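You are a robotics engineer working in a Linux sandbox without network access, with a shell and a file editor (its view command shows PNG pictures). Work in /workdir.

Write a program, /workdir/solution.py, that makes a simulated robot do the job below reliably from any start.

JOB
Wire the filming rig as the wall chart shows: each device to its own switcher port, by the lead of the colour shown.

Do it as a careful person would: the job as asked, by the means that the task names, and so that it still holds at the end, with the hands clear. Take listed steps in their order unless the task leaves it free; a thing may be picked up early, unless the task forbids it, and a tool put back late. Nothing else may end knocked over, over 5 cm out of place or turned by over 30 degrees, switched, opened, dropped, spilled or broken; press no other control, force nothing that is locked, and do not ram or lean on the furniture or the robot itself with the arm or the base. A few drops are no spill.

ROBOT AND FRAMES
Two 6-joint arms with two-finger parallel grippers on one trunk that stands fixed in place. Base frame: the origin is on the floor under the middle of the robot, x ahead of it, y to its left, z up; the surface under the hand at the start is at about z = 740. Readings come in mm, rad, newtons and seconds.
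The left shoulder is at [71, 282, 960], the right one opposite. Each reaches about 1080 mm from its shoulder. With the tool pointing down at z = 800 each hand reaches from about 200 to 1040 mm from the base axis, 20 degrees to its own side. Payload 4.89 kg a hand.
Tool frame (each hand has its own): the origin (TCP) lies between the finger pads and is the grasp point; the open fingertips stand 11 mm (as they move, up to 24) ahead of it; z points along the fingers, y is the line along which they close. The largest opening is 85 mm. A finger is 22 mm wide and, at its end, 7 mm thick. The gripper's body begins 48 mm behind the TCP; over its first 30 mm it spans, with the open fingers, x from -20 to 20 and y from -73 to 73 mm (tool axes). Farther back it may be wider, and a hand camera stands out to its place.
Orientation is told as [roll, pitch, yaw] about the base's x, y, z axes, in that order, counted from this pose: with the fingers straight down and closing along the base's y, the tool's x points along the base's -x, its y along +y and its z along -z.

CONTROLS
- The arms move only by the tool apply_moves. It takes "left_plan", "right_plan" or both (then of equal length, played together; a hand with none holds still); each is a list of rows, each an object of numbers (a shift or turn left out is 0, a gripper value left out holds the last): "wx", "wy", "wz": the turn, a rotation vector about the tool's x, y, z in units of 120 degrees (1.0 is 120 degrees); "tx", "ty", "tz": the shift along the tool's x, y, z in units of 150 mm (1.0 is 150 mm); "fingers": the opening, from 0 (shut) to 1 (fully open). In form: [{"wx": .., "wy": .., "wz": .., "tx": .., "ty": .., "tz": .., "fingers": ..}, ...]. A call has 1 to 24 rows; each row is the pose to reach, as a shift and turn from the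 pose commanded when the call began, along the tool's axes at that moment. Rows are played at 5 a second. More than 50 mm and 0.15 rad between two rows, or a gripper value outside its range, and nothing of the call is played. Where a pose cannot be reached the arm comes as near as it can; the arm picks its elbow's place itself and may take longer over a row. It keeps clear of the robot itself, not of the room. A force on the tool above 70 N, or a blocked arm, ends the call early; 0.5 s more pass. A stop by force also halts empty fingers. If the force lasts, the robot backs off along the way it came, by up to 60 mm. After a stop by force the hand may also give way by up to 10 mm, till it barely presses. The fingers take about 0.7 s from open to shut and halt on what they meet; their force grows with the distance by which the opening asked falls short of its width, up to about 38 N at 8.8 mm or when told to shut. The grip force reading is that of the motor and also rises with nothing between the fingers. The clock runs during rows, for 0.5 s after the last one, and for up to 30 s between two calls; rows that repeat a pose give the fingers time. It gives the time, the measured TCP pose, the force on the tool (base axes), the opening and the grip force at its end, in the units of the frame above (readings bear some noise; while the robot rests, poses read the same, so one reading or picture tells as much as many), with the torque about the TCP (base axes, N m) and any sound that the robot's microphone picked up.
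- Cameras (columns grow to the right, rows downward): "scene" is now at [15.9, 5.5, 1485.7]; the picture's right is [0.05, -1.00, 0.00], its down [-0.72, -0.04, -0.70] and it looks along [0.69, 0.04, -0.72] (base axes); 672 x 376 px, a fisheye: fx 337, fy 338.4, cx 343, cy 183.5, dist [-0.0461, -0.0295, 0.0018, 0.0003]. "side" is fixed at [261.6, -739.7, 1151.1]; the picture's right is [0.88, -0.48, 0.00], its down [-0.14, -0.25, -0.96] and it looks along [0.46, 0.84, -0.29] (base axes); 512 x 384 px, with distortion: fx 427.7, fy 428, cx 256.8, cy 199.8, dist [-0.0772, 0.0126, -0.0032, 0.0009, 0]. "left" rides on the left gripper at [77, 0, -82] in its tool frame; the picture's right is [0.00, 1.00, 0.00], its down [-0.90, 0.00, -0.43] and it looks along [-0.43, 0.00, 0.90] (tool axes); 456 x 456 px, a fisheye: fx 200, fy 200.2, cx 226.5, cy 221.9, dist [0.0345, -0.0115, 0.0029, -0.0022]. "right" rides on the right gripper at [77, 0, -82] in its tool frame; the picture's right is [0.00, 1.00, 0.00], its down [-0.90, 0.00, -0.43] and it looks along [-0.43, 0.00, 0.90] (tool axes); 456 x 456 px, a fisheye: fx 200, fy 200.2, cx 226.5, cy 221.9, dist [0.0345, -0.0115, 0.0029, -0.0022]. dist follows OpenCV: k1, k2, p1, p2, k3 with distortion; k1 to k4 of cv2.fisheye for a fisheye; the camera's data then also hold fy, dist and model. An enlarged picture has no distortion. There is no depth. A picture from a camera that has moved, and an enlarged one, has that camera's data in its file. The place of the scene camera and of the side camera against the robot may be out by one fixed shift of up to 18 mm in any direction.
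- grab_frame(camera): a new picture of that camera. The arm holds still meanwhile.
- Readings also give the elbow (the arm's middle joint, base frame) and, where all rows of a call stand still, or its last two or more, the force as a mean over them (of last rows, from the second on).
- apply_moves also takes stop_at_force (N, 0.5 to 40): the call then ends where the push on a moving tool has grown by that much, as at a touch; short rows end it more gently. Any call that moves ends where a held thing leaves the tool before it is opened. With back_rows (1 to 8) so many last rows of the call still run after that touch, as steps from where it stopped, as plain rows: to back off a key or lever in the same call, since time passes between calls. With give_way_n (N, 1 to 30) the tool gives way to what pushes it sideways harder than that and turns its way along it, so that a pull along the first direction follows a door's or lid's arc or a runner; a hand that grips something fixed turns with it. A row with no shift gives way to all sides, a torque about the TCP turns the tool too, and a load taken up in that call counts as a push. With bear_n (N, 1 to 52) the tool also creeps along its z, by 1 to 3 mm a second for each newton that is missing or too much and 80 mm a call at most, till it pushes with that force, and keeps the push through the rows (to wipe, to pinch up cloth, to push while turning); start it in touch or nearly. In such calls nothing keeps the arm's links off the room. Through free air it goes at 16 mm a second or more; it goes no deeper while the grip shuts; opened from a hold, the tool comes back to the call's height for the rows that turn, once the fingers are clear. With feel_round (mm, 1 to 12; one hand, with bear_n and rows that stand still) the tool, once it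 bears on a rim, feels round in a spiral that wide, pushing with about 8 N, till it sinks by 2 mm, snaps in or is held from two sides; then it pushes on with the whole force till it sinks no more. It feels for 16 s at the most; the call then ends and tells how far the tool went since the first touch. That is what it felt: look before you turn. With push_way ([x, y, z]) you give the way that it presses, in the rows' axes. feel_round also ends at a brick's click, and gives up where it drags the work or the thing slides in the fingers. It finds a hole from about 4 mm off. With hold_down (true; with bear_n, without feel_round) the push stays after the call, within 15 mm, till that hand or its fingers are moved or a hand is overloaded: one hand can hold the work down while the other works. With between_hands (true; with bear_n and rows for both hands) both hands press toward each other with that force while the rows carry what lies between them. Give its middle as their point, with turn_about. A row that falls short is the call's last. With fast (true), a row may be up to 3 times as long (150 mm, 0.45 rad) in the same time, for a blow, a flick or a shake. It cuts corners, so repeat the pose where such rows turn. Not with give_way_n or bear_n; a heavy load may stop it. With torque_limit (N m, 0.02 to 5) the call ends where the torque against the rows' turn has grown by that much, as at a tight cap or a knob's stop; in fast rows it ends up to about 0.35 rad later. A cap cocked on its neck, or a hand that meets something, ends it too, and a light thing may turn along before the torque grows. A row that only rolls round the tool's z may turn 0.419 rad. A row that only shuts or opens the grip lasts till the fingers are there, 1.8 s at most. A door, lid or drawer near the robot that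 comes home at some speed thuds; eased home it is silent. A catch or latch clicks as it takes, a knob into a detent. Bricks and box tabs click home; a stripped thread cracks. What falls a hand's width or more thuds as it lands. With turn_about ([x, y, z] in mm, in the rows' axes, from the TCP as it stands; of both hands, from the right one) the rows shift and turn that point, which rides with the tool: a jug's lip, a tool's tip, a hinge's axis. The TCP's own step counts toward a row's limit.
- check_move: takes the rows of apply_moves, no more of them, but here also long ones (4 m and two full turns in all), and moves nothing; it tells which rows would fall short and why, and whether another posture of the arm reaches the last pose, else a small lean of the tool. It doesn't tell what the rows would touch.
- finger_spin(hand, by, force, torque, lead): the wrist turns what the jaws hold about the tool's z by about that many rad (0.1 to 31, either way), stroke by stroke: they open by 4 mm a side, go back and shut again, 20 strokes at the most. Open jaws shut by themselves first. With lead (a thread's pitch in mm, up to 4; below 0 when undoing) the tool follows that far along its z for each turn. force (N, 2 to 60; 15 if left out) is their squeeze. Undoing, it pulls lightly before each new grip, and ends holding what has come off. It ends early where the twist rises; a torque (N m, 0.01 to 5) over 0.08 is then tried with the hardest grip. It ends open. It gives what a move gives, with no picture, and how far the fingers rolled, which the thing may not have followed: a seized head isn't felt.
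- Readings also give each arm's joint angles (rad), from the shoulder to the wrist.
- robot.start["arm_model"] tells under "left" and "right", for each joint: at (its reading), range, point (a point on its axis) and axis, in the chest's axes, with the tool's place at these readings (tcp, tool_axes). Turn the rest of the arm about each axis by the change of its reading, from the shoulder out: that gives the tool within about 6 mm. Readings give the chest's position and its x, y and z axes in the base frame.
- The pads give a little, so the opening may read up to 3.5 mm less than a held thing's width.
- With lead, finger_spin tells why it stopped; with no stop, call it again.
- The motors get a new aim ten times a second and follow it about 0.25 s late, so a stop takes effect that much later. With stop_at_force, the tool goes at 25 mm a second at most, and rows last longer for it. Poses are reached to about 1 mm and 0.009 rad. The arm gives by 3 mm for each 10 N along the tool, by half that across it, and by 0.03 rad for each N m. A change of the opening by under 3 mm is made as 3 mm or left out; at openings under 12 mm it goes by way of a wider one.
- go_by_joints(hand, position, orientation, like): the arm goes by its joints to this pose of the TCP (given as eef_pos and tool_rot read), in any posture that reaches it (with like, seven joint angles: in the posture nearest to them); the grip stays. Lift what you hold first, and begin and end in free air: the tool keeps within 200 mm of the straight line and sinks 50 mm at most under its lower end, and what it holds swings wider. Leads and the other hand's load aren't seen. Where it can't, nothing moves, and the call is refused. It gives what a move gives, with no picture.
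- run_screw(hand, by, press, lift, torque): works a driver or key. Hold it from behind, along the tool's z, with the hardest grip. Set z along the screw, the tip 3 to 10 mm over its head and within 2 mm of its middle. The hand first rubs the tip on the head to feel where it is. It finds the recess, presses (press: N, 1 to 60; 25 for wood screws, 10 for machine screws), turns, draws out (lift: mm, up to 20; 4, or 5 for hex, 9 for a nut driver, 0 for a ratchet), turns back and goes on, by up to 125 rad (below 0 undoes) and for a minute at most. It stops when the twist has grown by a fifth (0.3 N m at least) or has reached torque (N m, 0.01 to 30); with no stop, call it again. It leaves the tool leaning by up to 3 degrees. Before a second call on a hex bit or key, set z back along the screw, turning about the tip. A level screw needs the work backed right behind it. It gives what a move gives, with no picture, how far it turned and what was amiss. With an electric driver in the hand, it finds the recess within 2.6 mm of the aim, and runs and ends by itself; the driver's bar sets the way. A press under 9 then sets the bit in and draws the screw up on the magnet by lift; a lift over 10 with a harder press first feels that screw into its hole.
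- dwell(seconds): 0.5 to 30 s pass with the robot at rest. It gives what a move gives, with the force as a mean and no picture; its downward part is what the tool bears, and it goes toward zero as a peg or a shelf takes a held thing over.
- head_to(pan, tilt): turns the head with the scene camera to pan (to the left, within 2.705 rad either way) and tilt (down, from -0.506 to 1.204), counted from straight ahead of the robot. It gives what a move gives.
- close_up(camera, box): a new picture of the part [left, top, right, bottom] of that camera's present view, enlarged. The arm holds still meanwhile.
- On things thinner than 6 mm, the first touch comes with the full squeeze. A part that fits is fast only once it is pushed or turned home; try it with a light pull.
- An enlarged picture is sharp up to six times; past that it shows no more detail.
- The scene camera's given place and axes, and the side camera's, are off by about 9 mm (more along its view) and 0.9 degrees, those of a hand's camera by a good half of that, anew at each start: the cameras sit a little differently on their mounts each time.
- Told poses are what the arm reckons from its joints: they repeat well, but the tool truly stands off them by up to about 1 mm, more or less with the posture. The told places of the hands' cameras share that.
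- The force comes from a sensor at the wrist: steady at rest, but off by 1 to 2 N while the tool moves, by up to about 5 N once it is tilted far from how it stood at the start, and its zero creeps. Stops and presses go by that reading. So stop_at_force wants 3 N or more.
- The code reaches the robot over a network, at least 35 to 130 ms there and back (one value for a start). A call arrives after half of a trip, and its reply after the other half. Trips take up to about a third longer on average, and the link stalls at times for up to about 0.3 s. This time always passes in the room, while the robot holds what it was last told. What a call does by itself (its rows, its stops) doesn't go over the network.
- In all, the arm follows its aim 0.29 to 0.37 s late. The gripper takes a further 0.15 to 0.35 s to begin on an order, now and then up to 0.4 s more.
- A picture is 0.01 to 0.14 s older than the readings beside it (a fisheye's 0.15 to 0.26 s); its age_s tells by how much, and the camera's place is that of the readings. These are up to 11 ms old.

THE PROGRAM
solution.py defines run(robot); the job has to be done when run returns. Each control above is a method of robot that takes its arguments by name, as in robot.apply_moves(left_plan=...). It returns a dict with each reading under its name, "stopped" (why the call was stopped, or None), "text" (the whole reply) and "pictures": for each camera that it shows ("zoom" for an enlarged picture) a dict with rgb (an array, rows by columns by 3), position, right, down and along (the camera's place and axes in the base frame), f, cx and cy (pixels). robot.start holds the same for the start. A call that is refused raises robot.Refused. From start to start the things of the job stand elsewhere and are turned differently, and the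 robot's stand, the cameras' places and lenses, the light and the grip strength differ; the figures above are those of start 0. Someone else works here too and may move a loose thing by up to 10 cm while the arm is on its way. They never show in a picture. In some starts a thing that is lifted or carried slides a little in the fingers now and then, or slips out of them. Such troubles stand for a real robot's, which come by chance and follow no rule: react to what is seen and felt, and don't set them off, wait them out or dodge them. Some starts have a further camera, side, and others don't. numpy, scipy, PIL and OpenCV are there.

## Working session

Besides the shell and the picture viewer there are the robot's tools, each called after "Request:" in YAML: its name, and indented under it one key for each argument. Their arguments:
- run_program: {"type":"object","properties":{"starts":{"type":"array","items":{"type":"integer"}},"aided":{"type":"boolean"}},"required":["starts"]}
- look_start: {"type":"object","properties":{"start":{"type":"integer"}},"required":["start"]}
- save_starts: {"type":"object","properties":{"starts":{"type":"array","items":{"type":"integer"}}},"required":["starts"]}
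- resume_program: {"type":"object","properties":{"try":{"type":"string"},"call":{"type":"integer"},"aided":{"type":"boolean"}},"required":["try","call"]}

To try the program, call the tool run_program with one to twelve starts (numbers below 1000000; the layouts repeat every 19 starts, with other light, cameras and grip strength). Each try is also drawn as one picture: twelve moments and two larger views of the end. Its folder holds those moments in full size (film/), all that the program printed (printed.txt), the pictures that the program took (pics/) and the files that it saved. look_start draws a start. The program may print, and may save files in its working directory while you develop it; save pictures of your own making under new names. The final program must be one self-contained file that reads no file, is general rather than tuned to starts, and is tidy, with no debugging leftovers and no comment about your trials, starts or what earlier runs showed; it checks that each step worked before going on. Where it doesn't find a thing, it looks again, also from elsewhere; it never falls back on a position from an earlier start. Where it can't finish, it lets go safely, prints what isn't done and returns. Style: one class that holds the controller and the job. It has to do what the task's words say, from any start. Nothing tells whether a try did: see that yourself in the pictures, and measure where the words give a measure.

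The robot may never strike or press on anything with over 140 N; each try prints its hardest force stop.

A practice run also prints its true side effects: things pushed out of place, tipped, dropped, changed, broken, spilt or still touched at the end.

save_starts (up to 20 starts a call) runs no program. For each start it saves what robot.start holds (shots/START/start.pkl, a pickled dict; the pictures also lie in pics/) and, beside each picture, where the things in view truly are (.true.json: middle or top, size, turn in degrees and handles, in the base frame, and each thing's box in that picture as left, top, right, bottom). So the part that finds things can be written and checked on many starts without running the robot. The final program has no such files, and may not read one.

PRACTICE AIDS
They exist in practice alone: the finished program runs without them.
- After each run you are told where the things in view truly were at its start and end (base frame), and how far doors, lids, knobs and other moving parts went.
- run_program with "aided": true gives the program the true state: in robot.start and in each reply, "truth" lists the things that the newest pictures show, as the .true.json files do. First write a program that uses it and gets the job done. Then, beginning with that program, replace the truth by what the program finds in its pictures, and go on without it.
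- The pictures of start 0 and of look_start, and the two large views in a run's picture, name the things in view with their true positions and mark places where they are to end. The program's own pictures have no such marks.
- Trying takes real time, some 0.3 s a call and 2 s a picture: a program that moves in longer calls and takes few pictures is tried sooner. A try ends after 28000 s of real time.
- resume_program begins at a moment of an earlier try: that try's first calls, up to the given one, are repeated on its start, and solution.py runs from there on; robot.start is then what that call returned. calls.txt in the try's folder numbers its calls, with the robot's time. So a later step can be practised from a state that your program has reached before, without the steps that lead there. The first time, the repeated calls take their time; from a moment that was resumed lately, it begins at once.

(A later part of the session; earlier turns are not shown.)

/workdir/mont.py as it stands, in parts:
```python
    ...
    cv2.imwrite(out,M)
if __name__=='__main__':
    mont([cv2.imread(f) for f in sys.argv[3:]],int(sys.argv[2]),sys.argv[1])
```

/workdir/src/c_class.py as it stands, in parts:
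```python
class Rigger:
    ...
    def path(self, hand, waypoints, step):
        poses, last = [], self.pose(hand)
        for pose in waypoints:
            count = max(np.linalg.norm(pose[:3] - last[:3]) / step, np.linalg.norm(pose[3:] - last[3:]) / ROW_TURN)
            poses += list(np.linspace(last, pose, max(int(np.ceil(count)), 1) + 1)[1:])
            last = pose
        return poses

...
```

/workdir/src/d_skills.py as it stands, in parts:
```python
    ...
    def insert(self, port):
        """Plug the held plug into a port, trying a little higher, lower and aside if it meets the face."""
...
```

```bash
cd /workdir && cat src/d_skills.py
```

```text
    # Finding plugs

    def stretch(self, hand, pose):
        """How far a pose puts the wrist from its arm's base."""
        wrist = self.origin + self.heading @ (pose[:3] - WRIST_LENGTH * tool_axes(pose)[:, 2])
        return np.linalg.norm(wrist[:2] - ARM_BASES[hand])

    def travel(self, hand, pose, opening=None, rest=1):
        """Take an empty hand to a pose, over what lies on the bench and with the other hand out of the way."""
        for mover, goal in [(other, self.rest_pose(other)) for other in HANDS if other != hand] + [(hand, pose)]:
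            start = self.pose(mover)
            route = [goal]
            if np.linalg.norm(goal[:2] - start[:2]) > 45 or abs(goal[5] - start[5]) > 0.6:
                route = [np.r_[min(p[0], -90), p[1], max(p[2], 100), p[3:]] for p in (start, goal)] + route
            elif mover != hand:
                continue
            stopped = self.move(mover, *route, opening=opening if mover == hand else None, rest=rest)
            if stopped:
                raise Setback(f"the {mover} hand was stopped on its way: {stopped}")

    def survey(self, hand, xs, ys, step, level=THICK / 2):
        """Map the leads on a part of the table, tile by tile, from where the hand stands."""
        points = grid(np.arange(*xs, step), np.arange(*ys, step), level)
        masks = {colour: np.zeros(points.shape[:2], bool) for colour in COLOURS}
        rows, columns = (np.array_split(np.arange(n), int(np.ceil(n * step / 230))) for n in points.shape[:2])
        for tile in (np.ix_(r, c) for r in rows for c in columns):
            view = self.look(hand, points[tile][[0, 0, -1, -1], [0, -1, 0, -1]])
            rgb, shown = resample(view, points[tile])
            for colour, mask in lead_masks(rgb, step).items():
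                masks[colour][tile] = mask & shown & on_table(points[tile])
            KEEP.append((tile, rgb))
        keep_survey(points, masks, step, view.origin)
        return Survey(masks, points, step, view.origin)

    def overview(self, y, span):
        """Survey the table's whole depth round a given y."""
        stance = vec(-130, y, max(0.5 * span + 120, 245), 0, 0, 0)
        hand = min(HANDS, key=lambda name: self.stretch(name, stance) - (150 if name == "left" else 0))
        self.travel(hand, stance, FULL_OPENING)
        front = BENCH_FRONT if y + span < BENCH_LEFT + 60 else LANES[-1] - 78
        return self.survey(hand, (front, 0), (max(y - span, BENCH_RIGHT), y + span), 0.8)

    def search(self, colour, y):
        """A lead's loose plug near a given y, else wherever it lies, and the survey that shows it."""
        for middle, span in [(y, 200)] + sorted([(-30, 440), (660, 380)], key=lambda look: abs(look[0] - y)):
            survey = self.overview(middle, span)
            plugs = [plug for plug in find_plugs(survey, colour, self.kind(colour))
                     if all(np.linalg.norm((plug.place - port.place)[:2]) > 40 for port in self.seated[colour])]
            if plugs:
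                return min(plugs, key=lambda plug: abs(plug.place[1] - y)), survey
        raise Setback(f"no loose {colour} plug is to be seen")

    def inspect(self, hand, colour, plug):
        """Look at a plug from close by, following it if it lies elsewhere than thought."""
        for _ in range(3):
            yaw = plug.heading if abs(plug.heading) < 2.1 else wrapped(plug.heading + np.pi)
            x, y, _ = plug.place - turn(yaw=yaw) @ vec(12, 0, 0)
            self.travel(hand, vec(min(x, -70), y, 80, 0, -LEAN, yaw), 60, rest=2)
            x, y, _ = plug.place
            survey = self.survey(hand, (x - 50, x + 50), (y - 50, y + 50), 0.4)
            plugs = find_plugs(survey, colour, self.kind(colour))
            if not plugs:
                break
            seen = min(plugs, key=lambda other: np.linalg.norm(other.place - plug.place))
            if np.linalg.norm(seen.place - plug.place) < 14 and abs(wrapped(seen.heading - plug.heading)) < 0.35:
                return seen, survey
            plug = seen
        raise Setback(f"the {colour} plug is not where it was seen")

    def kind(self, colour):
        return self.ports[colour][0].kind

    # Handling plugs

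    def draw_out(self, hand, plug):
        """Reach behind a plug's sleeve with shut fingertips and sweep it away from the devices."""
        side, tilt = np.sign(plug.heading), 0.58
        y = plug.place[1] - 27 * np.sin(plug.heading)
        behind = vec(-8.8 - fingertip(0) * np.sin(tilt), y, 4.8 + fingertip(0) * np.cos(tilt), -side * tilt, 0, side * np.pi / 2)
        above = raised(behind, x=-13, z=25)
        self.move(hand, raised(above, x=-30, z=25), above, opening=0, rest=1)
        stopped = self.move(hand, behind, step=6, rest=1, stop_at_force=10)
        dbg("  draw", self.pose(hand) - behind, self.force(hand))
        swept = raised(self.pose(hand), x=-38)
        self.move(hand, swept, step=8, stop_at_force=15)
        self.move(hand, raised(swept, x=3, z=50))

    def take(self, hand, colour, plug):
        """Grip a plug by its sides: down to the table where it lies free, else above the cords near it."""
        plug, survey = self.inspect(hand, colour, plug)
        for _ in range(3):
            if hemmed_in(plug):
                self.draw_out(hand, plug)
                plug, survey = self.inspect(hand, colour, plug._replace(place=plug.place - vec(18, 0, 0)))
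        kind = self.kind(colour)
        back, margin, square = plan_grasp(survey, colour, kind, plug)
        twist = 0 if abs(plug.heading) < 2.1 else np.pi
        square = square and not twist
        lean = LEAN if square else 0.0
        opening = kind.width + 2 * margin

        def standing(width, gap):
            """The hold whose fingertips, at that opening, are that far above the table."""
            up = fingertip(width) * np.cos(lean) + 11 * np.sin(lean) + gap - THICK / 2
            return Hold(hand, vec(-back - fingertip(width) * np.sin(lean), 0, up), lean, twist, 0.0, square)

        hold = standing(kind.width, 0.4 if square else 4.5)
        grasp = holding(hold, plug.place, plug.heading)
        self.move(hand, raised(grasp, z=22), opening=opening, rest=1)
        touch = np.r_[grasp[:2], THICK / 2 + standing(opening, -2).offset[2], grasp[3:]] if square else grasp
        stopped = self.move(hand, touch, step=6, rest=1, stop_at_force=18)
        short = self.pose(hand)[2] - touch[2]
        dbg("  take", colour, hand, plug.place, np.degrees(plug.heading), back, margin, square, "short", short, self.force(hand))
        if stopped or short > 4.5:
            raise Setback(f"the fingers landed on something beside the {colour} plug")
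        table = short - 2 if square else 0.0
        if square:
            self.move(hand, raised(grasp, z=table + short))
        width = self.grip(hand, 0)
        offset = (self.pose(hand)[:3] - plug.place - vec(0, 0, table)) @ turn(yaw=plug.heading) * vec(1, 0, 1)
        dbg("  grip", width, offset, hold.offset, table, self.force(hand))
        if width < 5:
            raise Setback(f"the fingers missed the {colour} plug")
        self.held = hold._replace(offset=offset, table=table, square=square and -1.5 < width - kind.width < 0.8)
        return plug

    def carried(self):
        """Where the held plug is."""
        pose = self.pose(self.held.hand)
        upright = np.r_[0, 0, 0, 0, -self.held.lean, self.held.twist]
        offset = tool_axes(pose) @ tool_axes(upright).T @ self.held.offset
        return Plug(pose[:3] - offset, wrapped(pose[5] - self.held.twist))

    def carry(self, *stations, step=25, **options):
        """Take the held plug through stations (x, y, z, heading)."""
        hand = self.held.hand
        route = [holding(self.held, vec(*station[:3]), station[3]) for station in stations]
        stopped = self.move(hand, *route, step=step, **options)
        if self.opening(hand) < 5:
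            self.held = None
            raise Setback("a plug slipped out of the fingers")
        if stopped:
            raise Setback(f"a plug could not be carried on: {stopped}")

    def let_go(self, hand):
        self.held = None
        self.grip(hand, self.opening(hand) + 9)
        pose = self.pose(hand)
        self.move(hand, raised(pose, *(-45 * tool_axes(pose)[:, 2])))

    def lay(self, x, y, heading):
        self.carry((x, y, THICK / 2 + 10, heading))
        hand = self.held.hand
        self.move(hand, holding(self.held, vec(x, y, THICK / 2 + 0.8), heading), step=5, stop_at_force=12)
        self.let_go(hand)
        return Plug(vec(x, y, THICK / 2), heading)

    def park(self, colour, plug, lane):
        """Lift a lead by its left plug till it hangs free, and lay it along a lane of the side table."""
        plug = self.take("left", colour, plug)
        x, y, _ = plug.place
        along, end = np.pi / 2, LANE_END
        while self.stretch("left", holding(self.held, vec(lane, end, 0), along)) > ARM_REACH + 15:
            end -= 10
        self.carry((min(x, -65), y, 40, plug.heading), (min(x, -130), min(y, 180), 280, along), (-190, 110, HANGING, along), step=35, rest=2)
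        SNAP(self)
        self.carry((lane, LANE_START, HANGING, along), step=26, rest=4)
        SNAP(self)
        self.carry((lane, LANE_START + 30, HANGING - 90, along), (lane, end - 230, 300, along), step=30)
        SNAP(self)
        self.carry((lane, end, 25, along), step=30)
        self.lay(lane, end, along)

    # Plugging in

    def aim(self, port):
        """Bring the held plug up to a port; gives the place of its middle when its tip meets the face."""
        hand, reach = self.held.hand, vec(port.kind.tip + BODY / 2, 0, 0)
        place = expected = port.place + vec(0, 0, self.held.table)
        sighted = False
        for gap in (28, 18):
            self.carry(*[(*(place - reach - vec(more + gap, 0, 0)), 0) for more in (4, 0)], step=15, rest=2)
            view = self.look(hand, place + corners((-gap - port.kind.tip - BODY - SLEEVE, 0), (-16, 16), (-8, 8)))
            pixel = spot_port(view, port._replace(place=place), 6)
            keep("aim", [view, self.pose(hand), self.held, port])
            if pixel is not None:
                seen = back_project(view, pixel, 0, expected[0])
                slope = (seen[2] - view.origin[2]) / (seen[0] - view.origin[0])
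                share = (seen[2] - expected[2]) / (2.0 * slope ** 2 + 0.4)
                place = vec(expected[0] - 2.0 * slope * share, seen[1], expected[2] + 0.15 * share)
                sighted = True
                dbg("  aim", seen - expected, place - expected)
        if not sighted:
            raise Setback("the port is not to be seen past the plug")
        return place - reach

    def push(self, port, contact):
        """Push the held plug at a port, harder as long as it gives; tells if it snapped, and how deep it got."""
        hand, tip = self.held.hand, port.kind.tip
        for gap in (10, 6.5, 3.5):
            self.carry((*(contact - vec(gap, 0, 0)), 0), rest=1)
        idle = self.force(hand)
        dbg("  at", self.carried().place - contact, idle)
        step, load, snapped, depth = 9.5, np.zeros(3), False, -3.5
        for _ in range(9):
            plug = self.carried()
            easing = 0.5 * load / STIFFNESS_ASIDE * (abs(load) > 2.5)
            goal = holding(self.held, plug.place + vec(step, *easing[1:]), 0)
            stopped = self.move(hand, goal, step=3, rest=1)
            load, last, depth = self.force(hand) - idle, depth, self.carried().place[0] - contact[0]
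            snapped = "snap" in str(self.state.get("heard"))
            dbg("  push", self.carried().place - contact, load, self.pose(hand)[3:], snapped)
            if snapped or stopped or -load[0] > FIRMEST_PUSH - 2 or (depth < 1.2 and -load[0] > 10) or depth > tip + 6:
                break
            step = min(5, (FIRMEST_PUSH + load[0]) / STIFFNESS_AHEAD)
        slack = max(-load[0] - 2, 0) / STIFFNESS_AHEAD
        self.move(hand, holding(self.held, self.carried().place - vec(slack, 0, 0), 0), step=6, rest=1)
        dbg("  eased", self.carried().place - contact, self.force(hand) - idle)
        return snapped, depth

    def insert(self, port):
        """Plug the held plug into a port, trying a little higher, lower and aside if it meets the face."""
        hand = self.held.hand
        contact = self.aim(port)
        for y, z in ((0, 0), (0, 1.3), (0, -1.3), (1.3, 0), (-1.3, 0), (0, 2.6), (0, -2.6)):
            snapped, depth = self.push(port, contact + vec(0, y, z))
            if snapped:
                self.let_go(hand)
                return
            contact[0] += np.clip(depth, -3, 0)
            self.carry((*(self.carried().place - vec(max(depth, 0) + 8, 0, 0)), 0), step=6)
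        raise Setback("a plug did not go home")
```

```bash
cd /workdir && cat src/e_job.py src/z_dev.py src/x_exp.py
```

```text
    # The job

    def recover(self, setback):
        """Put down what is held and lift the hands clear."""
        dbg("SETBACK", setback)
        if self.held:
            (x, y, _), heading = self.carried()
            x = min(x, -150)
            try:
                self.carry((x, y, 45, heading))
                self.lay(x, y, heading)
            except Setback:
                pass
        for hand in HANDS:
            if self.pose(hand)[2] < 70 or self.held and self.held.hand == hand:
                self.let_go(hand)

    def clear_bench(self, order):
        """Park leads, topmost first, till at most one is left that can be wired first; gives what is left."""
        lying = []
        for _ in range(2 * len(order)):
            survey = self.overview(-30, 440)
            bench = survey.points[..., 1] < BENCH_LEFT - 20
            plugs = {colour: find_plugs(survey, colour, self.kind(colour)) for colour in order}
            lying = [colour for colour in order if any(plug.place[1] < BENCH_LEFT - 20 for plug in plugs[colour])]
            rightward = {colour: self.ports[colour][1].place[1] < -3 * PORT_PITCH for colour in lying}
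            dbg("bench", {c: (pieces(survey, c), [p.place[:2].round().tolist() for p in plugs[c]]) for c in lying})
            if len(lying) < 2 and all(rightward.values()):
                break
            colour = min(lying, key=lambda name: (pieces(survey, name) - len(plugs[name]), rightward[name],
                                                  -order.index(name)))
            try:
                plug = plugs[colour][0] if len(plugs[colour]) == 2 else self.search(colour, 600)[0]
                self.park(colour, plug, LANES[order.index(colour)])
            except Setback as setback:
                self.recover(setback)
        return lying

    def choose_hand(self, plug, port):
        """The hand to take a plug with, and whether it reaches the port too."""
        poses = [np.r_[plug.place, 0, -LEAN, plug.heading], np.r_[port.place - vec(20, 0, 0), 0, -LEAN, 0]]
        stretches = {hand: [self.stretch(hand, pose) for pose in poses] for hand in HANDS}
        hand = min(HANDS, key=lambda name: max(stretches[name]))
        if max(stretches[hand]) < ARM_REACH:
            return hand, True
        return min(HANDS, key=lambda name: stretches[name][0]), False

    def connect(self, colour, port, y):
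        """Plug a lead's loose end, which lies near a given y, into a port."""
        plug = None
        for _ in range(8):
            try:
                if plug is None:
                    plug, survey = self.search(colour, y)
                hand, direct = self.choose_hand(plug, port)
                plug = self.take(hand, colour, plug)
                x, y, _ = plug.place
                heading = np.clip(plug.heading, -np.pi / 2, np.pi / 2)
                lifted = (min(x, -65), y, 45, plug.heading)
                if direct and self.held.square:
                    goal = port.place[1]
                    near = goal + np.clip(y - goal, -120, 120)
                    between = (-115, near, 55, heading / 2) if self.seated[colour] else (np.clip(x, -220, -130), near, 45, heading)
                    y = goal
                    self.carry(lifted, between, (-85, goal, 48, 0))
                    self.insert(port)
                    self.seated[colour].append(port)
                    return
                wish = vec(np.clip(x, -240, -140), y) if direct else vec(-200, 60)
                for anchor in self.seated[colour]:
                    way = wish - anchor.place[:2]
                    wish = wish - way * max(1 - (np.linalg.norm(plug.place[:2] - anchor.place[:2]) - 40) / np.linalg.norm(way), 0)
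                x, y = clear_spot(survey, colour, wish)
                self.carry(lifted, (x, y, 45, heading))
                plug = self.lay(x, y, heading)
            except Setback as setback:
                self.recover(setback)
                plug = None
        raise Setback(f"the {colour} lead could not be plugged in")

    def wire(self, colour, y):
        left, right = self.ports[colour]
        self.connect(colour, right, y)
        self.connect(colour, left, right.place[1] + 400)

    def run(self):
        colours = self.find_rig()
        self.survey_ports(colours)
        dbg("RIG", self.origin, self.heading[1, 0])
        order = colours[::-1]
        left_over = self.clear_bench(order)
        for colour in sorted(order, key=lambda name: name not in left_over):
            dbg("WIRE", colour)
            STATE(self)
            self.wire(colour, -280 if colour in left_over else LANE_START)
        self.travel("left", self.rest_pose("left"))


import pickle, time, os
np.set_printoptions(precision=3, suppress=True, linewidth=200)
_R = []
_F = open('dbg.txt', 'w')
def dbg(*a):
    print("[%d %.0fs]" % (_R[0].n, _R[0].t) if _R else "", *[np.round(x, 3) if isinstance(x, (float, np.floating)) else x for x in a], flush=True, file=_F)
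def keep(name, obj):
    os.makedirs("keep", exist_ok=True)
    pickle.dump(plain(obj), open("keep/%03d_%s.pkl" % (_R[0].n, name), "wb"))
def plain(o):
    if isinstance(o, dict): return {k: plain(v) for k, v in o.items()}
    if isinstance(o, (list, tuple)): return [plain(v) for v in o]
    return o
class Rec:
    def __init__(s, robot):
        s.r = robot; s.start = robot.start; s.Refused = robot.Refused; s.n = 0; s.t = 0; _R.append(s)
        s.f = open("log.pkl", "wb"); pickle.dump(("start", {}, robot.start), s.f); s.truth = robot.start.get("truth")
    def __getattr__(s, name):
        def call(**kw):
            r = getattr(s.r, name)(**kw); s.n += 1; s.t = r.get("time_s", s.t); s.truth = r.get("truth", s.truth)
            pickle.dump((name, kw, r), s.f); s.f.flush()
            if r.get("stopped") or r.get("heard"): dbg("  >", name, (r.get("stopped") or "")[:110], r.get("heard") or "")
            return r
        return call
VERBOSE = False
KEEP = []
def keep_survey(points, masks, step, eye):
    rgb = np.zeros(points.shape, np.uint8)
    for tile, part in KEEP: rgb[tile] = part
    KEEP.clear()
    os.makedirs("keep", exist_ok=True)
    im = rgb[..., ::-1].copy()
    cv2.imwrite("keep/%03d_raw.png" % _R[0].n, im[::-1, ::-1])
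    for k, m in masks.items():
        cv2.drawContours(im, cv2.findContours(m.astype(np.uint8), cv2.RETR_LIST, cv2.CHAIN_APPROX_NONE)[0], -1, (255, 0, 255) if k == 'white' else (255, 255, 0), 1)
    cv2.imwrite("keep/%03d_map.png" % _R[0].n, im[::-1, ::-1])
    keep("survey", [points[0, 0], points.shape, step, eye])
def SNAP(g):
    if "side" in g.robot.start["pictures"]: g.robot.grab_frame(camera="side")
    g.robot.grab_frame(camera="scene")
def STATE(g):
    keep("state", {k: v for k, v in vars(g).items() if k not in ("robot", "state")})
def run(robot):
    t=time.time()
    Rigger(Rec(robot)).run()
    dbg("real", time.time()-t)
```

```bash
cd /workdir && ls runs | tail -20 && ls runs/011_start9 && grep -v "^\[.*\] *  fit" runs/011_start9/dbg.txt | cut -c1-190 | head -150
```

```text
007_start7
007_start9
008_start1
008_start7
009_start1
009_start13
009_start15
009_start4
009_start7
009_start9
010_start1
010_start13
010_start15
010_start2
010_start7
010_start9
011_start1
011_start13
011_start7
011_start9
calls.txt
dbg.txt
film
film.png
keep
log.pkl
pics
printed.txt
solution.py
[40 30s] calib left 8 [ 0.018  2.07   3.817 -0.002 -0.014  0.006] [  6.732 177.749  32.436]
[40 30s] calib right 8 [ 1.537 -2.542 -5.578  0.001 -0.002 -0.004] [  -0.591 -272.204   31.284]
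[40 30s] RIG [754.443 130.037 740.   ] -0.002
[50 38s] bench {'yellow': (2, [[-102.0, 229.0], [-79.0, -296.0]]), 'white': (1, [[-145.0, 128.0], [-144.0, -405.0]]), 'green': (1, [[-159.0, 255.0], [-193.0, -200.0]]), 'blue': (2, [[-59.0, 
[54 47s]   take red left [-124.392  129.094    6.   ] 111.383 19 2 False short 2.002 [-0.101  0.3    4.4  ]
[55 49s]   grip 11.2 [-19.41  -0.    24.3 ] [-19.      0.     22.498] 0.0 [-0.799 -0.602  5.3  ]
[79 77s] bench {'yellow': (1, [[-102.0, 229.0], [-80.0, -296.0]]), 'white': (1, [[-145.0, 128.0], [-144.0, -405.0]]), 'green': (1, [[-159.0, 255.0], [-194.0, -200.0]]), 'blue': (1, [[-59.0, 
[83 86s]   take blue left [-55.803 299.71    6.   ] 92.356 1.0 5 True short 2.512 [-0.9   -0.102  5.   ]
[85 88s]   grip 20.0 [-6.054  0.    20.288] [-5.966  0.    19.992] 0.512 [ 0.1  0.  -0.2]
[109 117s] bench {'yellow': (1, [[-102.0, 229.0], [-80.0, -296.0]]), 'white': (1, [[-145.0, 129.0], [-145.0, -405.0]]), 'green': (1, [[-159.0, 255.0], [-194.0, -200.0]])}
[113 125s]   take green left [-156.116  258.566    6.   ] 85.433 1.0 5 True short 2.694 [-1.8    0.096  7.6  ]
[115 127s]   grip 12.0 [-5.681  0.    19.606] [-6.003  0.    20.164] 0.694 [0.4   0.101 0.4  ]
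[139 155s] bench {'yellow': (1, [[-102.0, 229.0], [-80.0, -296.0]]), 'white': (1, [[-145.0, 129.0], [-145.0, -405.0]])}
[143 163s]   take white left [-143.065  126.669    6.   ] 88.965 1.0 5 True short 2.485 [-1.301  0.597  6.   ]
[145 166s]   grip 16.8 [-6.232  0.    20.015] [-5.987  0.    20.089] 0.485 [-0.2 -0.1 -0.4]
[169 193s] bench {'yellow': (1, [[-102.0, 229.0], [-80.0, -296.0]])}
[169 193s] WIRE yellow
[179 210s]   take yellow right [ -79.824 -289.543    6.   ] -87.827 1.0 5 True short 2.312 [-0.5    0.199  6.6  ]
[181 212s]   grip 20.0 [-6.055 -0.    19.888] [-5.966  0.    19.992] 0.312 [0.798 0.802 0.9  ]
[184 218s]   aim [-0.     1.448  0.068] [0.074 1.448 0.01 ]
[186 220s]   aim [-0.     1.457 -0.012] [-0.013  1.457 -0.002]
[189 223s]   at [-4.234  0.758 -0.204] [0.2 0.1 0.4]
[190 225s]   push [1.607 0.45  0.248] [-12.598  -0.728   3.6  ] [-0.003 -0.201  0.002] False
[191 226s]   push [3.927 0.403 0.254] [-20.3    -0.245   4.6  ] [ 0.005 -0.202 -0.001] False
[192 228s]   > apply_moves  snap
[192 228s]   push [8.186 0.523 0.102] [-22.296  -1.75    4.1  ] [-0.005 -0.21   0.002] True
[193 229s]   eased [ 8.124  0.536 -0.124] [-3.902  0.691  1.8  ]
[205 247s]   take yellow left [-115.88    65.777    6.   ] 78.024 1.0 5 True short 2.512 [-2.002  1.096  7.3  ]
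[207 249s]   grip 20.0 [-5.367 -0.    20.088] [-5.966  0.    19.992] 0.512 [ 0.2 -0.2  0.3]
[210 254s]   aim [-0.     3.549 -0.527] [-0.575  3.549 -0.078]
[212 256s]   aim [-0.     3.335 -0.438] [-0.468  3.335 -0.058]
[215 259s]   at [-3.515  0.541 -0.063] [-0.5   -0.001  0.   ]
[216 261s]   push [ 1.885  0.313 -0.089] [-12.104   1.573   2.6  ] [-0.003 -0.201  0.   ] False
[217 262s]   > apply_moves  snap
[217 262s]   push [ 5.787 -0.216 -0.063] [-13.304   1.97    3.2  ] [-0.    -0.206  0.   ] True
[218 263s]   eased [ 7.107 -0.181 -0.304] [-2.497 -1.506  1.2  ]
[220 266s] WIRE white
[229 279s]   take white left [-188.069  454.234    6.   ] -90.12 1.0 5 True short 2.485 [-1.598 -0.804  6.9  ]
[231 281s]   grip 17.2 [-6.11  -0.    20.115] [-5.987  0.    20.089] 0.485 [-0.502  0.699  1.   ]
[235 292s]   aim [0.    0.672 1.775] [1.95  0.672 0.271]
[237 294s]   aim [0.    0.542 1.935] [2.077 0.542 0.261]
[240 297s]   at [-3.442 -0.768  0.002] [-0.4   -0.101 -0.1  ]
[241 299s]   push [ 2.417 -0.413  0.291] [-11.707   3.074   1.8  ] [ 0.005 -0.202 -0.002] False
[242 300s]   push [ 4.597 -0.36   0.114] [-18.41    4.659   2.3  ] [ 0.002 -0.206  0.   ] False
[243 302s]   > apply_moves  snap
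[243 302s]   push [ 9.237 -0.121  0.027] [-19.711   4.956   3.   ] [-0.002 -0.208  0.002] True
[244 303s]   eased [ 9.238 -0.068 -0.111] [-2.196 -1.905  0.3  ]
[255 318s]   take white left [-194.908  161.89     6.   ] 87.023 1.0 5 True short 2.585 [-1.802  0.896  6.7  ]
[257 320s]   grip 16.8 [-6.473  0.    20.515] [-5.987  0.    20.089] 0.585 [-0.4   -0.001  0.4  ]
[260 325s]   aim [ 0.     2.688 -0.541] [-0.59   2.688 -0.079]
[262 327s]   aim [ 0.     2.873 -0.276] [-0.296  2.873 -0.037]
[265 330s]   at [-3.929  0.147  0.131] [-0.401  0.399  0.3  ]
[266 332s]   push [ 2.17  -0.339  1.499] [-10.102   0.777   3.3  ] [ 0.002 -0.204  0.002] False
[267 333s]   push [ 3.905 -0.478  1.649] [-22.006   2.551   5.6  ] [-0.    -0.196  0.002] False
[268 335s]   push [ 5.208 -0.276  1.08 ] [-29.803   1.234   4.4  ] [ 0.002 -0.201 -0.005] False
[269 336s]   > apply_moves  snap
[269 336s]   push [ 9.093 -0.309 -0.063] [-33.709   3.925   3.4  ] [-0.002 -0.21   0.002] True
[270 337s]   eased [ 9.442 -0.322 -0.415] [-2.794 -2.906 -2.9  ]
[272 340s] WIRE green
[281 353s]   take green left [-266.667  523.905    6.   ] -92.641 1.0 5 True short 2.394 [-2.098 -1.105  8.5  ]
[283 355s]   grip 12.0 [-6.679  0.    20.106] [-6.003  0.    20.164] 0.394 [-0.002  0.8    0.9  ]
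[287 366s]   aim [-0.     0.843  1.398] [1.543 0.843 0.22 ]
[289 367s]   aim [-0.     0.785  2.178] [2.372 0.785 0.316]
[292 371s]   at [-3.028 -0.425 -0.096] [-0.701  0.498  0.6  ]
[293 372s]   push [ 4.89   0.041 -0.123] [-3.704  1.892  0.6  ] [ 0.002 -0.209  0.   ] False
[294 374s]   push [ 8.991 -0.056 -0.423] [-4.503  1.19   1.4  ] [ 0.002 -0.209 -0.001] False
[295 375s]   push [11.289 -0.036  0.212] [-13.206   2.571   3.1  ] [-0.003 -0.199  0.002] False
[296 377s]   > apply_moves  snap
[296 377s]   push [15.53   0.136 -0.042] [-14.306   2.568   1.8  ] [-0.    -0.206  0.002] True
[297 378s]   eased [15.531  0.273 -0.375] [-6.502  1.086  0.5  ]
[308 392s]   take green left [-229.353  172.443    6.   ] 90.551 1.0 5 True short 2.494 [-1.402  0.897  7.7  ]
[310 394s]   grip 12.0 [-6.09   0.    19.706] [-6.003  0.    20.164] 0.494 [0.1 0.1 0.2]
[313 400s]   aim [-0.     2.193 -0.235] [-0.259  2.193 -0.036]
[315 402s]   aim [-0.     2.059 -0.128] [-0.139  2.059 -0.018]
[318 405s]   at [-3.55  -0.338 -0.188] [-1.101  0.498 -0.2  ]
[319 407s]   push [ 0.512  0.327 -0.359] [-14.102   0.669   3.9  ] [ 0.005 -0.197 -0.004] False
[320 408s]   eased [ 0.487  0.179 -0.945] [-4.7  -0.21  0.  ]
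[324 412s]   at [-3.848 -0.678 -0.288] [-0.2  0.1  0.4]
[325 414s]   push [ 0.554 -0.664 -0.848] [-13.902   0.869   2.2  ] [ 0.    -0.199 -0.002] False
[326 415s]   eased [ 0.709 -0.671 -1.239] [-5.6    0.188 -0.2  ]
[330 420s]   at [-3.415  0.969  0.155] [-0.301  0.299  0.3  ]
[331 422s]   push [ 0.652  0.778 -0.277] [-15.203   1.166   3.2  ] [ 0.002 -0.194 -0.002] False
[332 423s]   eased [ 0.525  0.844 -0.632] [-3.1    0.193 -1.1  ]
[336 427s]   at [-3.353 -0.205 -0.087] [-0.501  0.399  0.1  ]
[337 429s]   push [ 0.751 -0.594 -0.976] [-18.104   1.86    3.   ] [ 0.006 -0.194  0.006] False
[338 430s]   eased [ 0.662 -0.215 -0.488] [-1.     0.098 -0.1  ]
[342 434s]   at [-3.406 -0.244  0.394] [-1.002  0.698  0.2  ]
[343 436s]   push [ 0.756 -0.126 -0.147] [-13.203   1.371   1.9  ] [ 0.007 -0.199 -0.003] False
[344 437s]   eased [ 0.77  -0.553 -0.72 ] [-3.1    0.093  0.   ]
[348 442s]   at [-3.608 -0.336  0.495] [-0.601  0.499  0.3  ]
[349 444s]   push [ 4.67  -0.15  -0.282] [-4.499 -0.41   1.3  ] [ 0.    -0.21  -0.001] False
[350 445s]   push [ 8.891 -0.24  -0.106] [-8.201  0.282  1.5  ] [-0.    -0.206 -0.001] False
[351 446s]   push [11.472  0.013 -0.142] [-13.702   0.769   2.8  ] [ 0.002 -0.2    0.   ] False
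[352 448s]   > apply_moves  snap
[352 448s]   push [14.732 -0.156 -0.124] [-18.402   0.659   1.8  ] [-0.002 -0.203  0.001] True
[353 449s]   eased [14.725 -0.163 -0.001] [-4.799 -0.311  0.8  ]
[355 452s] WIRE blue
[364 463s]   take blue left [-376.761  556.375    6.   ] -129.519 1 4 False short -0.123 [-0.401  0.599  0.5  ]
[365 464s]   grip 20.8 [-1.291  0.    22.5  ] [-1.     0.    22.323] 0.0 [-1.     0.198  0.9  ]
[375 481s]   take blue left [-240.924  551.673    6.   ] -89.507 1.0 5 True short 2.412 [-0.098 -0.9    8.   ]
[377 484s]   grip 20.0 [-6.055 -0.    19.988] [-5.966  0.    19.992] 0.412 [-0.601  0.599  1.1  ]
[381 493s]   aim [0.    1.29  0.354] [0.387 1.29  0.052]
[383 495s]   aim [0.    1.597 0.126] [0.135 1.597 0.017]
[386 498s]   at [-3.639  0.255 -0.398] [-0.601  0.599  0.4  ]
[387 500s]   push [ 2.223 -0.153  0.129] [-13.101   0.371   3.8  ] [ 0.003 -0.201 -0.001] False
[388 501s]   push [ 5.683 -0.443  0.447] [-13.502   1.07    1.9  ] [-0.002 -0.204  0.   ] False
[389 503s]   > apply_moves  snap
[389 503s]   push [ 7.583 -0.386  0.247] [-23.104   1.549   4.4  ] [ 0.    -0.204  0.002] True
[390 504s]   eased [ 7.603 -0.427 -0.055] [-3.7   -0.208 -0.2  ]
[401 519s]   take blue left [-235.671  391.45     6.   ] 95.474 1.0 5 True short 2.312 [-0.401  0.299  6.1  ]
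[403 521s]   grip 20.0 [-5.61   0.    19.988] [-5.966  0.    19.992] 0.312 [ 0.2 -0.2  0. ]
[406 527s]   aim [0.    0.67  1.032] [1.133 0.67  0.157]
[408 528s]   aim [0.    0.403 0.845] [0.903 0.403 0.112]
[411 532s]   at [-3.562 -0.158  0.377] [-0.401  0.399  0.   ]
[412 534s]   push [2.518 0.032 0.617] [-10.302   0.877   2.2  ] [ 0.004 -0.197 -0.003] False
[413 535s]   > apply_moves  snap
[413 535s]   push [ 7.098 -0.127  0.294] [-11.403   1.175   2.1  ] [-0.002 -0.211  0.007] True
[414 536s]   eased [7.537 0.164 0.134] [-4.302  0.99   0.2  ]
[416 539s] WIRE red
[425 551s]   take red left [-377.891  455.947    6.   ] -102.268 1.0 5 True short 2.394 [-0.301  0.299  7.4  ]
[427 553s]   grip 11.5 [-5.947  0.    19.806] [-6.003  0.    20.164] 0.394 [-0.402  0.899  0.8  ]
[431 562s]   aim [0.    1.077 0.332] [0.363 1.077 0.05 ]
[433 563s]   aim [0.    0.966 0.31 ] [0.333 0.966 0.042]
[436 567s]   at [-3.989 -0.277 -0.136] [-0.501  0.499  0.3  ]
[437 568s]   push [ 3.673 -0.024  0.223] [-5.502  0.888  1.9  ] [ 0.005 -0.204  0.   ] False
[438 570s]   push [ 6.013 -0.031  0.305] [-14.602   0.767   3.4  ] [-0.001 -0.201  0.002] False
[439 571s]   > apply_moves  snap
[439 571s]   push [10.252 -0.1    0.246] [-17.602   0.961   3.6  ] [ 0.    -0.208  0.002] True
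[440 572s]   eased [10.189  0.069  0.019] [-2.801  0.394  0.7  ]
[451 586s]   take red left [-287.21   491.492    6.   ] 122.047 1.0 5 False short -0.698 [-0.201  0.3    0.8  ]
[452 587s]   grip 11.5 [-0.965  0.    21.8  ] [-1.     0.    22.498] 0.0 [-0.101  0.4    0.5  ]
[462 604s]   take red left [-231.675  481.882    6.   ] 94.567 1.0 5 True short 2.494 [-0.499 -0.501  6.7  ]
[464 607s]   grip 12.0 [-5.653 -0.    20.306] [-6.003  0.    20.164] 0.494 [0.199 0.6   0.   ]
[467 612s]   aim [-0.     1.186  1.033] [1.133 1.186 0.156]
[469 614s]   aim [-0.     1.3    1.037] [1.111 1.3   0.139]
[472 617s]   at [-3.535  0.239  0.039] [-0.301  0.399  0.5  ]
[473 619s]   push [ 4.627 -0.285 -0.044] [-3.6   -0.208  0.   ] [ 0.002 -0.209  0.002] False
[474 620s]   push [ 8.366 -0.176  0.139] [-8.3    0.082  2.2  ] [ 0.002 -0.206  0.002] False
[475 622s]   > apply_moves  snap
[475 622s]   push [10.863 -0.193  0.112] [-15.901   0.265   3.5  ] [-0.007 -0.201 -0.004] True
[476 623s]   eased [10.751 -0.18  -0.352] [-1.698 -0.904 -0.7  ]
[479 629s] real 1353.835
```

```bash
cd /workdir && ls runs/011_start9/keep | grep aim && cat mont.py replay.py && cat > aimview.py <<'EOF'
import sys, pickle, glob, numpy as np, cv2
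sys.path.insert(0,'.')
def load(f):
    return pickle.load(open(f,'rb'))
def proj(view, pts):
    rgb,o,ax,f,c = view
    l=(np.asarray(pts,float)-o)@ax
    return c+f*l[...,:2]/l[...,2:]
if __name__=='__main__':
    out=sys.argv[1]; ims=[]
    for f in sys.argv[2:]:
        view,pose,held,port=load(f)
        im=view[0][...,::-1].copy()
        print(f,im.shape,pose.round(2),held[1].round(2))
        im=cv2.resize(im,None,fx=520/im.shape[0],fy=520/im.shape[0])
        cv2.putText(im,f.split('/')[1][4:]+' '+f.split('/')[-1][:3],(5,15),0,0.45,(255,255,255),1)
        ims.append(im)
    W=max(i.shape[1] for i in ims); H=max(i.shape[0] for i in ims)
    ims=[cv2.copyMakeBorder(i,0,H-i.shape[0],0,W-i.shape[1],0) for i in ims]
    cols=min(len(ims),max(1,1800//W))
    while len(ims)%cols: ims.append(np.zeros_like(ims[0]))
    cv2.imwrite(out,np.vstack([np.hstack(ims[i:i+cols]) for i in range(0,len(ims),cols)]))
EOF
python aimview.py v/aim9.png $(ls runs/011_start9/keep/*aim* | awk 'NR%2==0')
```

```text
184_aim.pkl
186_aim.pkl
210_aim.pkl
212_aim.pkl
235_aim.pkl
237_aim.pkl
260_aim.pkl
262_aim.pkl
287_aim.pkl
289_aim.pkl
313_aim.pkl
315_aim.pkl
381_aim.pkl
383_aim.pkl
406_aim.pkl
408_aim.pkl
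431_aim.pkl
433_aim.pkl
467_aim.pkl
469_aim.pkl
import sys, cv2, numpy as np
def mont(ims, cols, out, size=None):
    if size: ims=[cv2.resize(i,size,interpolation=cv2.INTER_AREA if i.shape[1]>size[0] else cv2.INTER_CUBIC) for i in ims]
    h=max(i.shape[0] for i in ims); w=max(i.shape[1] for i in ims)
    rows=(len(ims)+cols-1)//cols
    M=np.zeros((rows*h,cols*w,3),np.uint8)
    for k,i in enumerate(ims):
        if i.ndim==2: i=cv2.cvtColor(i,cv2.COLOR_GRAY2BGR)
        M[k//cols*h:k//cols*h+i.shape[0],k%cols*w:k%cols*w+i.shape[1]]=i
    cv2.imwrite(out,M)
if __name__=='__main__':
    mont([cv2.imread(f) for f in sys.argv[3:]],int(sys.argv[2]),sys.argv[1])
import pickle, numpy as np
def load(p):
    f=open(p,'rb'); L=[]
    while True:
        try: L.append(pickle.load(f))
        except EOFError: return L
class Replay:
    class Refused(Exception): pass
    def __init__(s,p):
        s.L=load(p); s.start=s.L[0][2]; s.i=0
    def __getattr__(s,name):
        def call(**kw):
            s.i+=1
            n,k,r=s.L[s.i]
            assert n==name,(s.i,n,name)
            return r
        return call
runs/011_start9/keep/186_aim.pkl (456, 456, 3) [-4.7690e+01 -3.8204e+02  5.2200e+01 -0.0000e+00 -2.1000e-01  0.0000e+00] [-6.06 -0.   19.89]
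runs/011_start9/keep/212_aim.pkl (456, 456, 3) [-46.24 -90.34  53.     0.    -0.21  -0.  ] [-5.37 -0.   20.09]
runs/011_start9/keep/237_aim.pkl (456, 456, 3) [-4.7130e+01 -2.7304e+02  5.2800e+01  0.0000e+00 -2.1000e-01  0.0000e+00] [-6.11 -0.   20.12]
runs/011_start9/keep/262_aim.pkl (456, 456, 3) [-47.94 -46.14  53.1    0.    -0.21   0.  ] [-6.47  0.   20.52]
runs/011_start9/keep/289_aim.pkl (456, 456, 3) [ -54.64 -182.06   53.1    -0.     -0.21    0.  ] [-6.68  0.   20.11]
runs/011_start9/keep/315_aim.pkl (456, 456, 3) [-52.34  -2.45  52.1   -0.    -0.21  -0.  ] [-6.09  0.   19.71]
runs/011_start9/keep/383_aim.pkl (456, 456, 3) [-46.74  41.66  52.4    0.    -0.21  -0.  ] [-6.06 -0.   19.99]
runs/011_start9/keep/408_aim.pkl (456, 456, 3) [-4.6240e+01  1.7746e+02  5.2800e+01 -1.0000e-02 -2.1000e-01 -0.0000e+00] [-5.61  0.   19.99]
runs/011_start9/keep/433_aim.pkl (456, 456, 3) [-48.43  85.26  52.2   -0.    -0.2   -0.  ] [-5.95  0.   19.81]
runs/011_start9/keep/469_aim.pkl (456, 456, 3) [-4.8610e+01  2.9806e+02  5.3100e+01 -0.0000e+00 -2.0000e-01  1.0000e-02] [-5.65 -0.   20.31]
```

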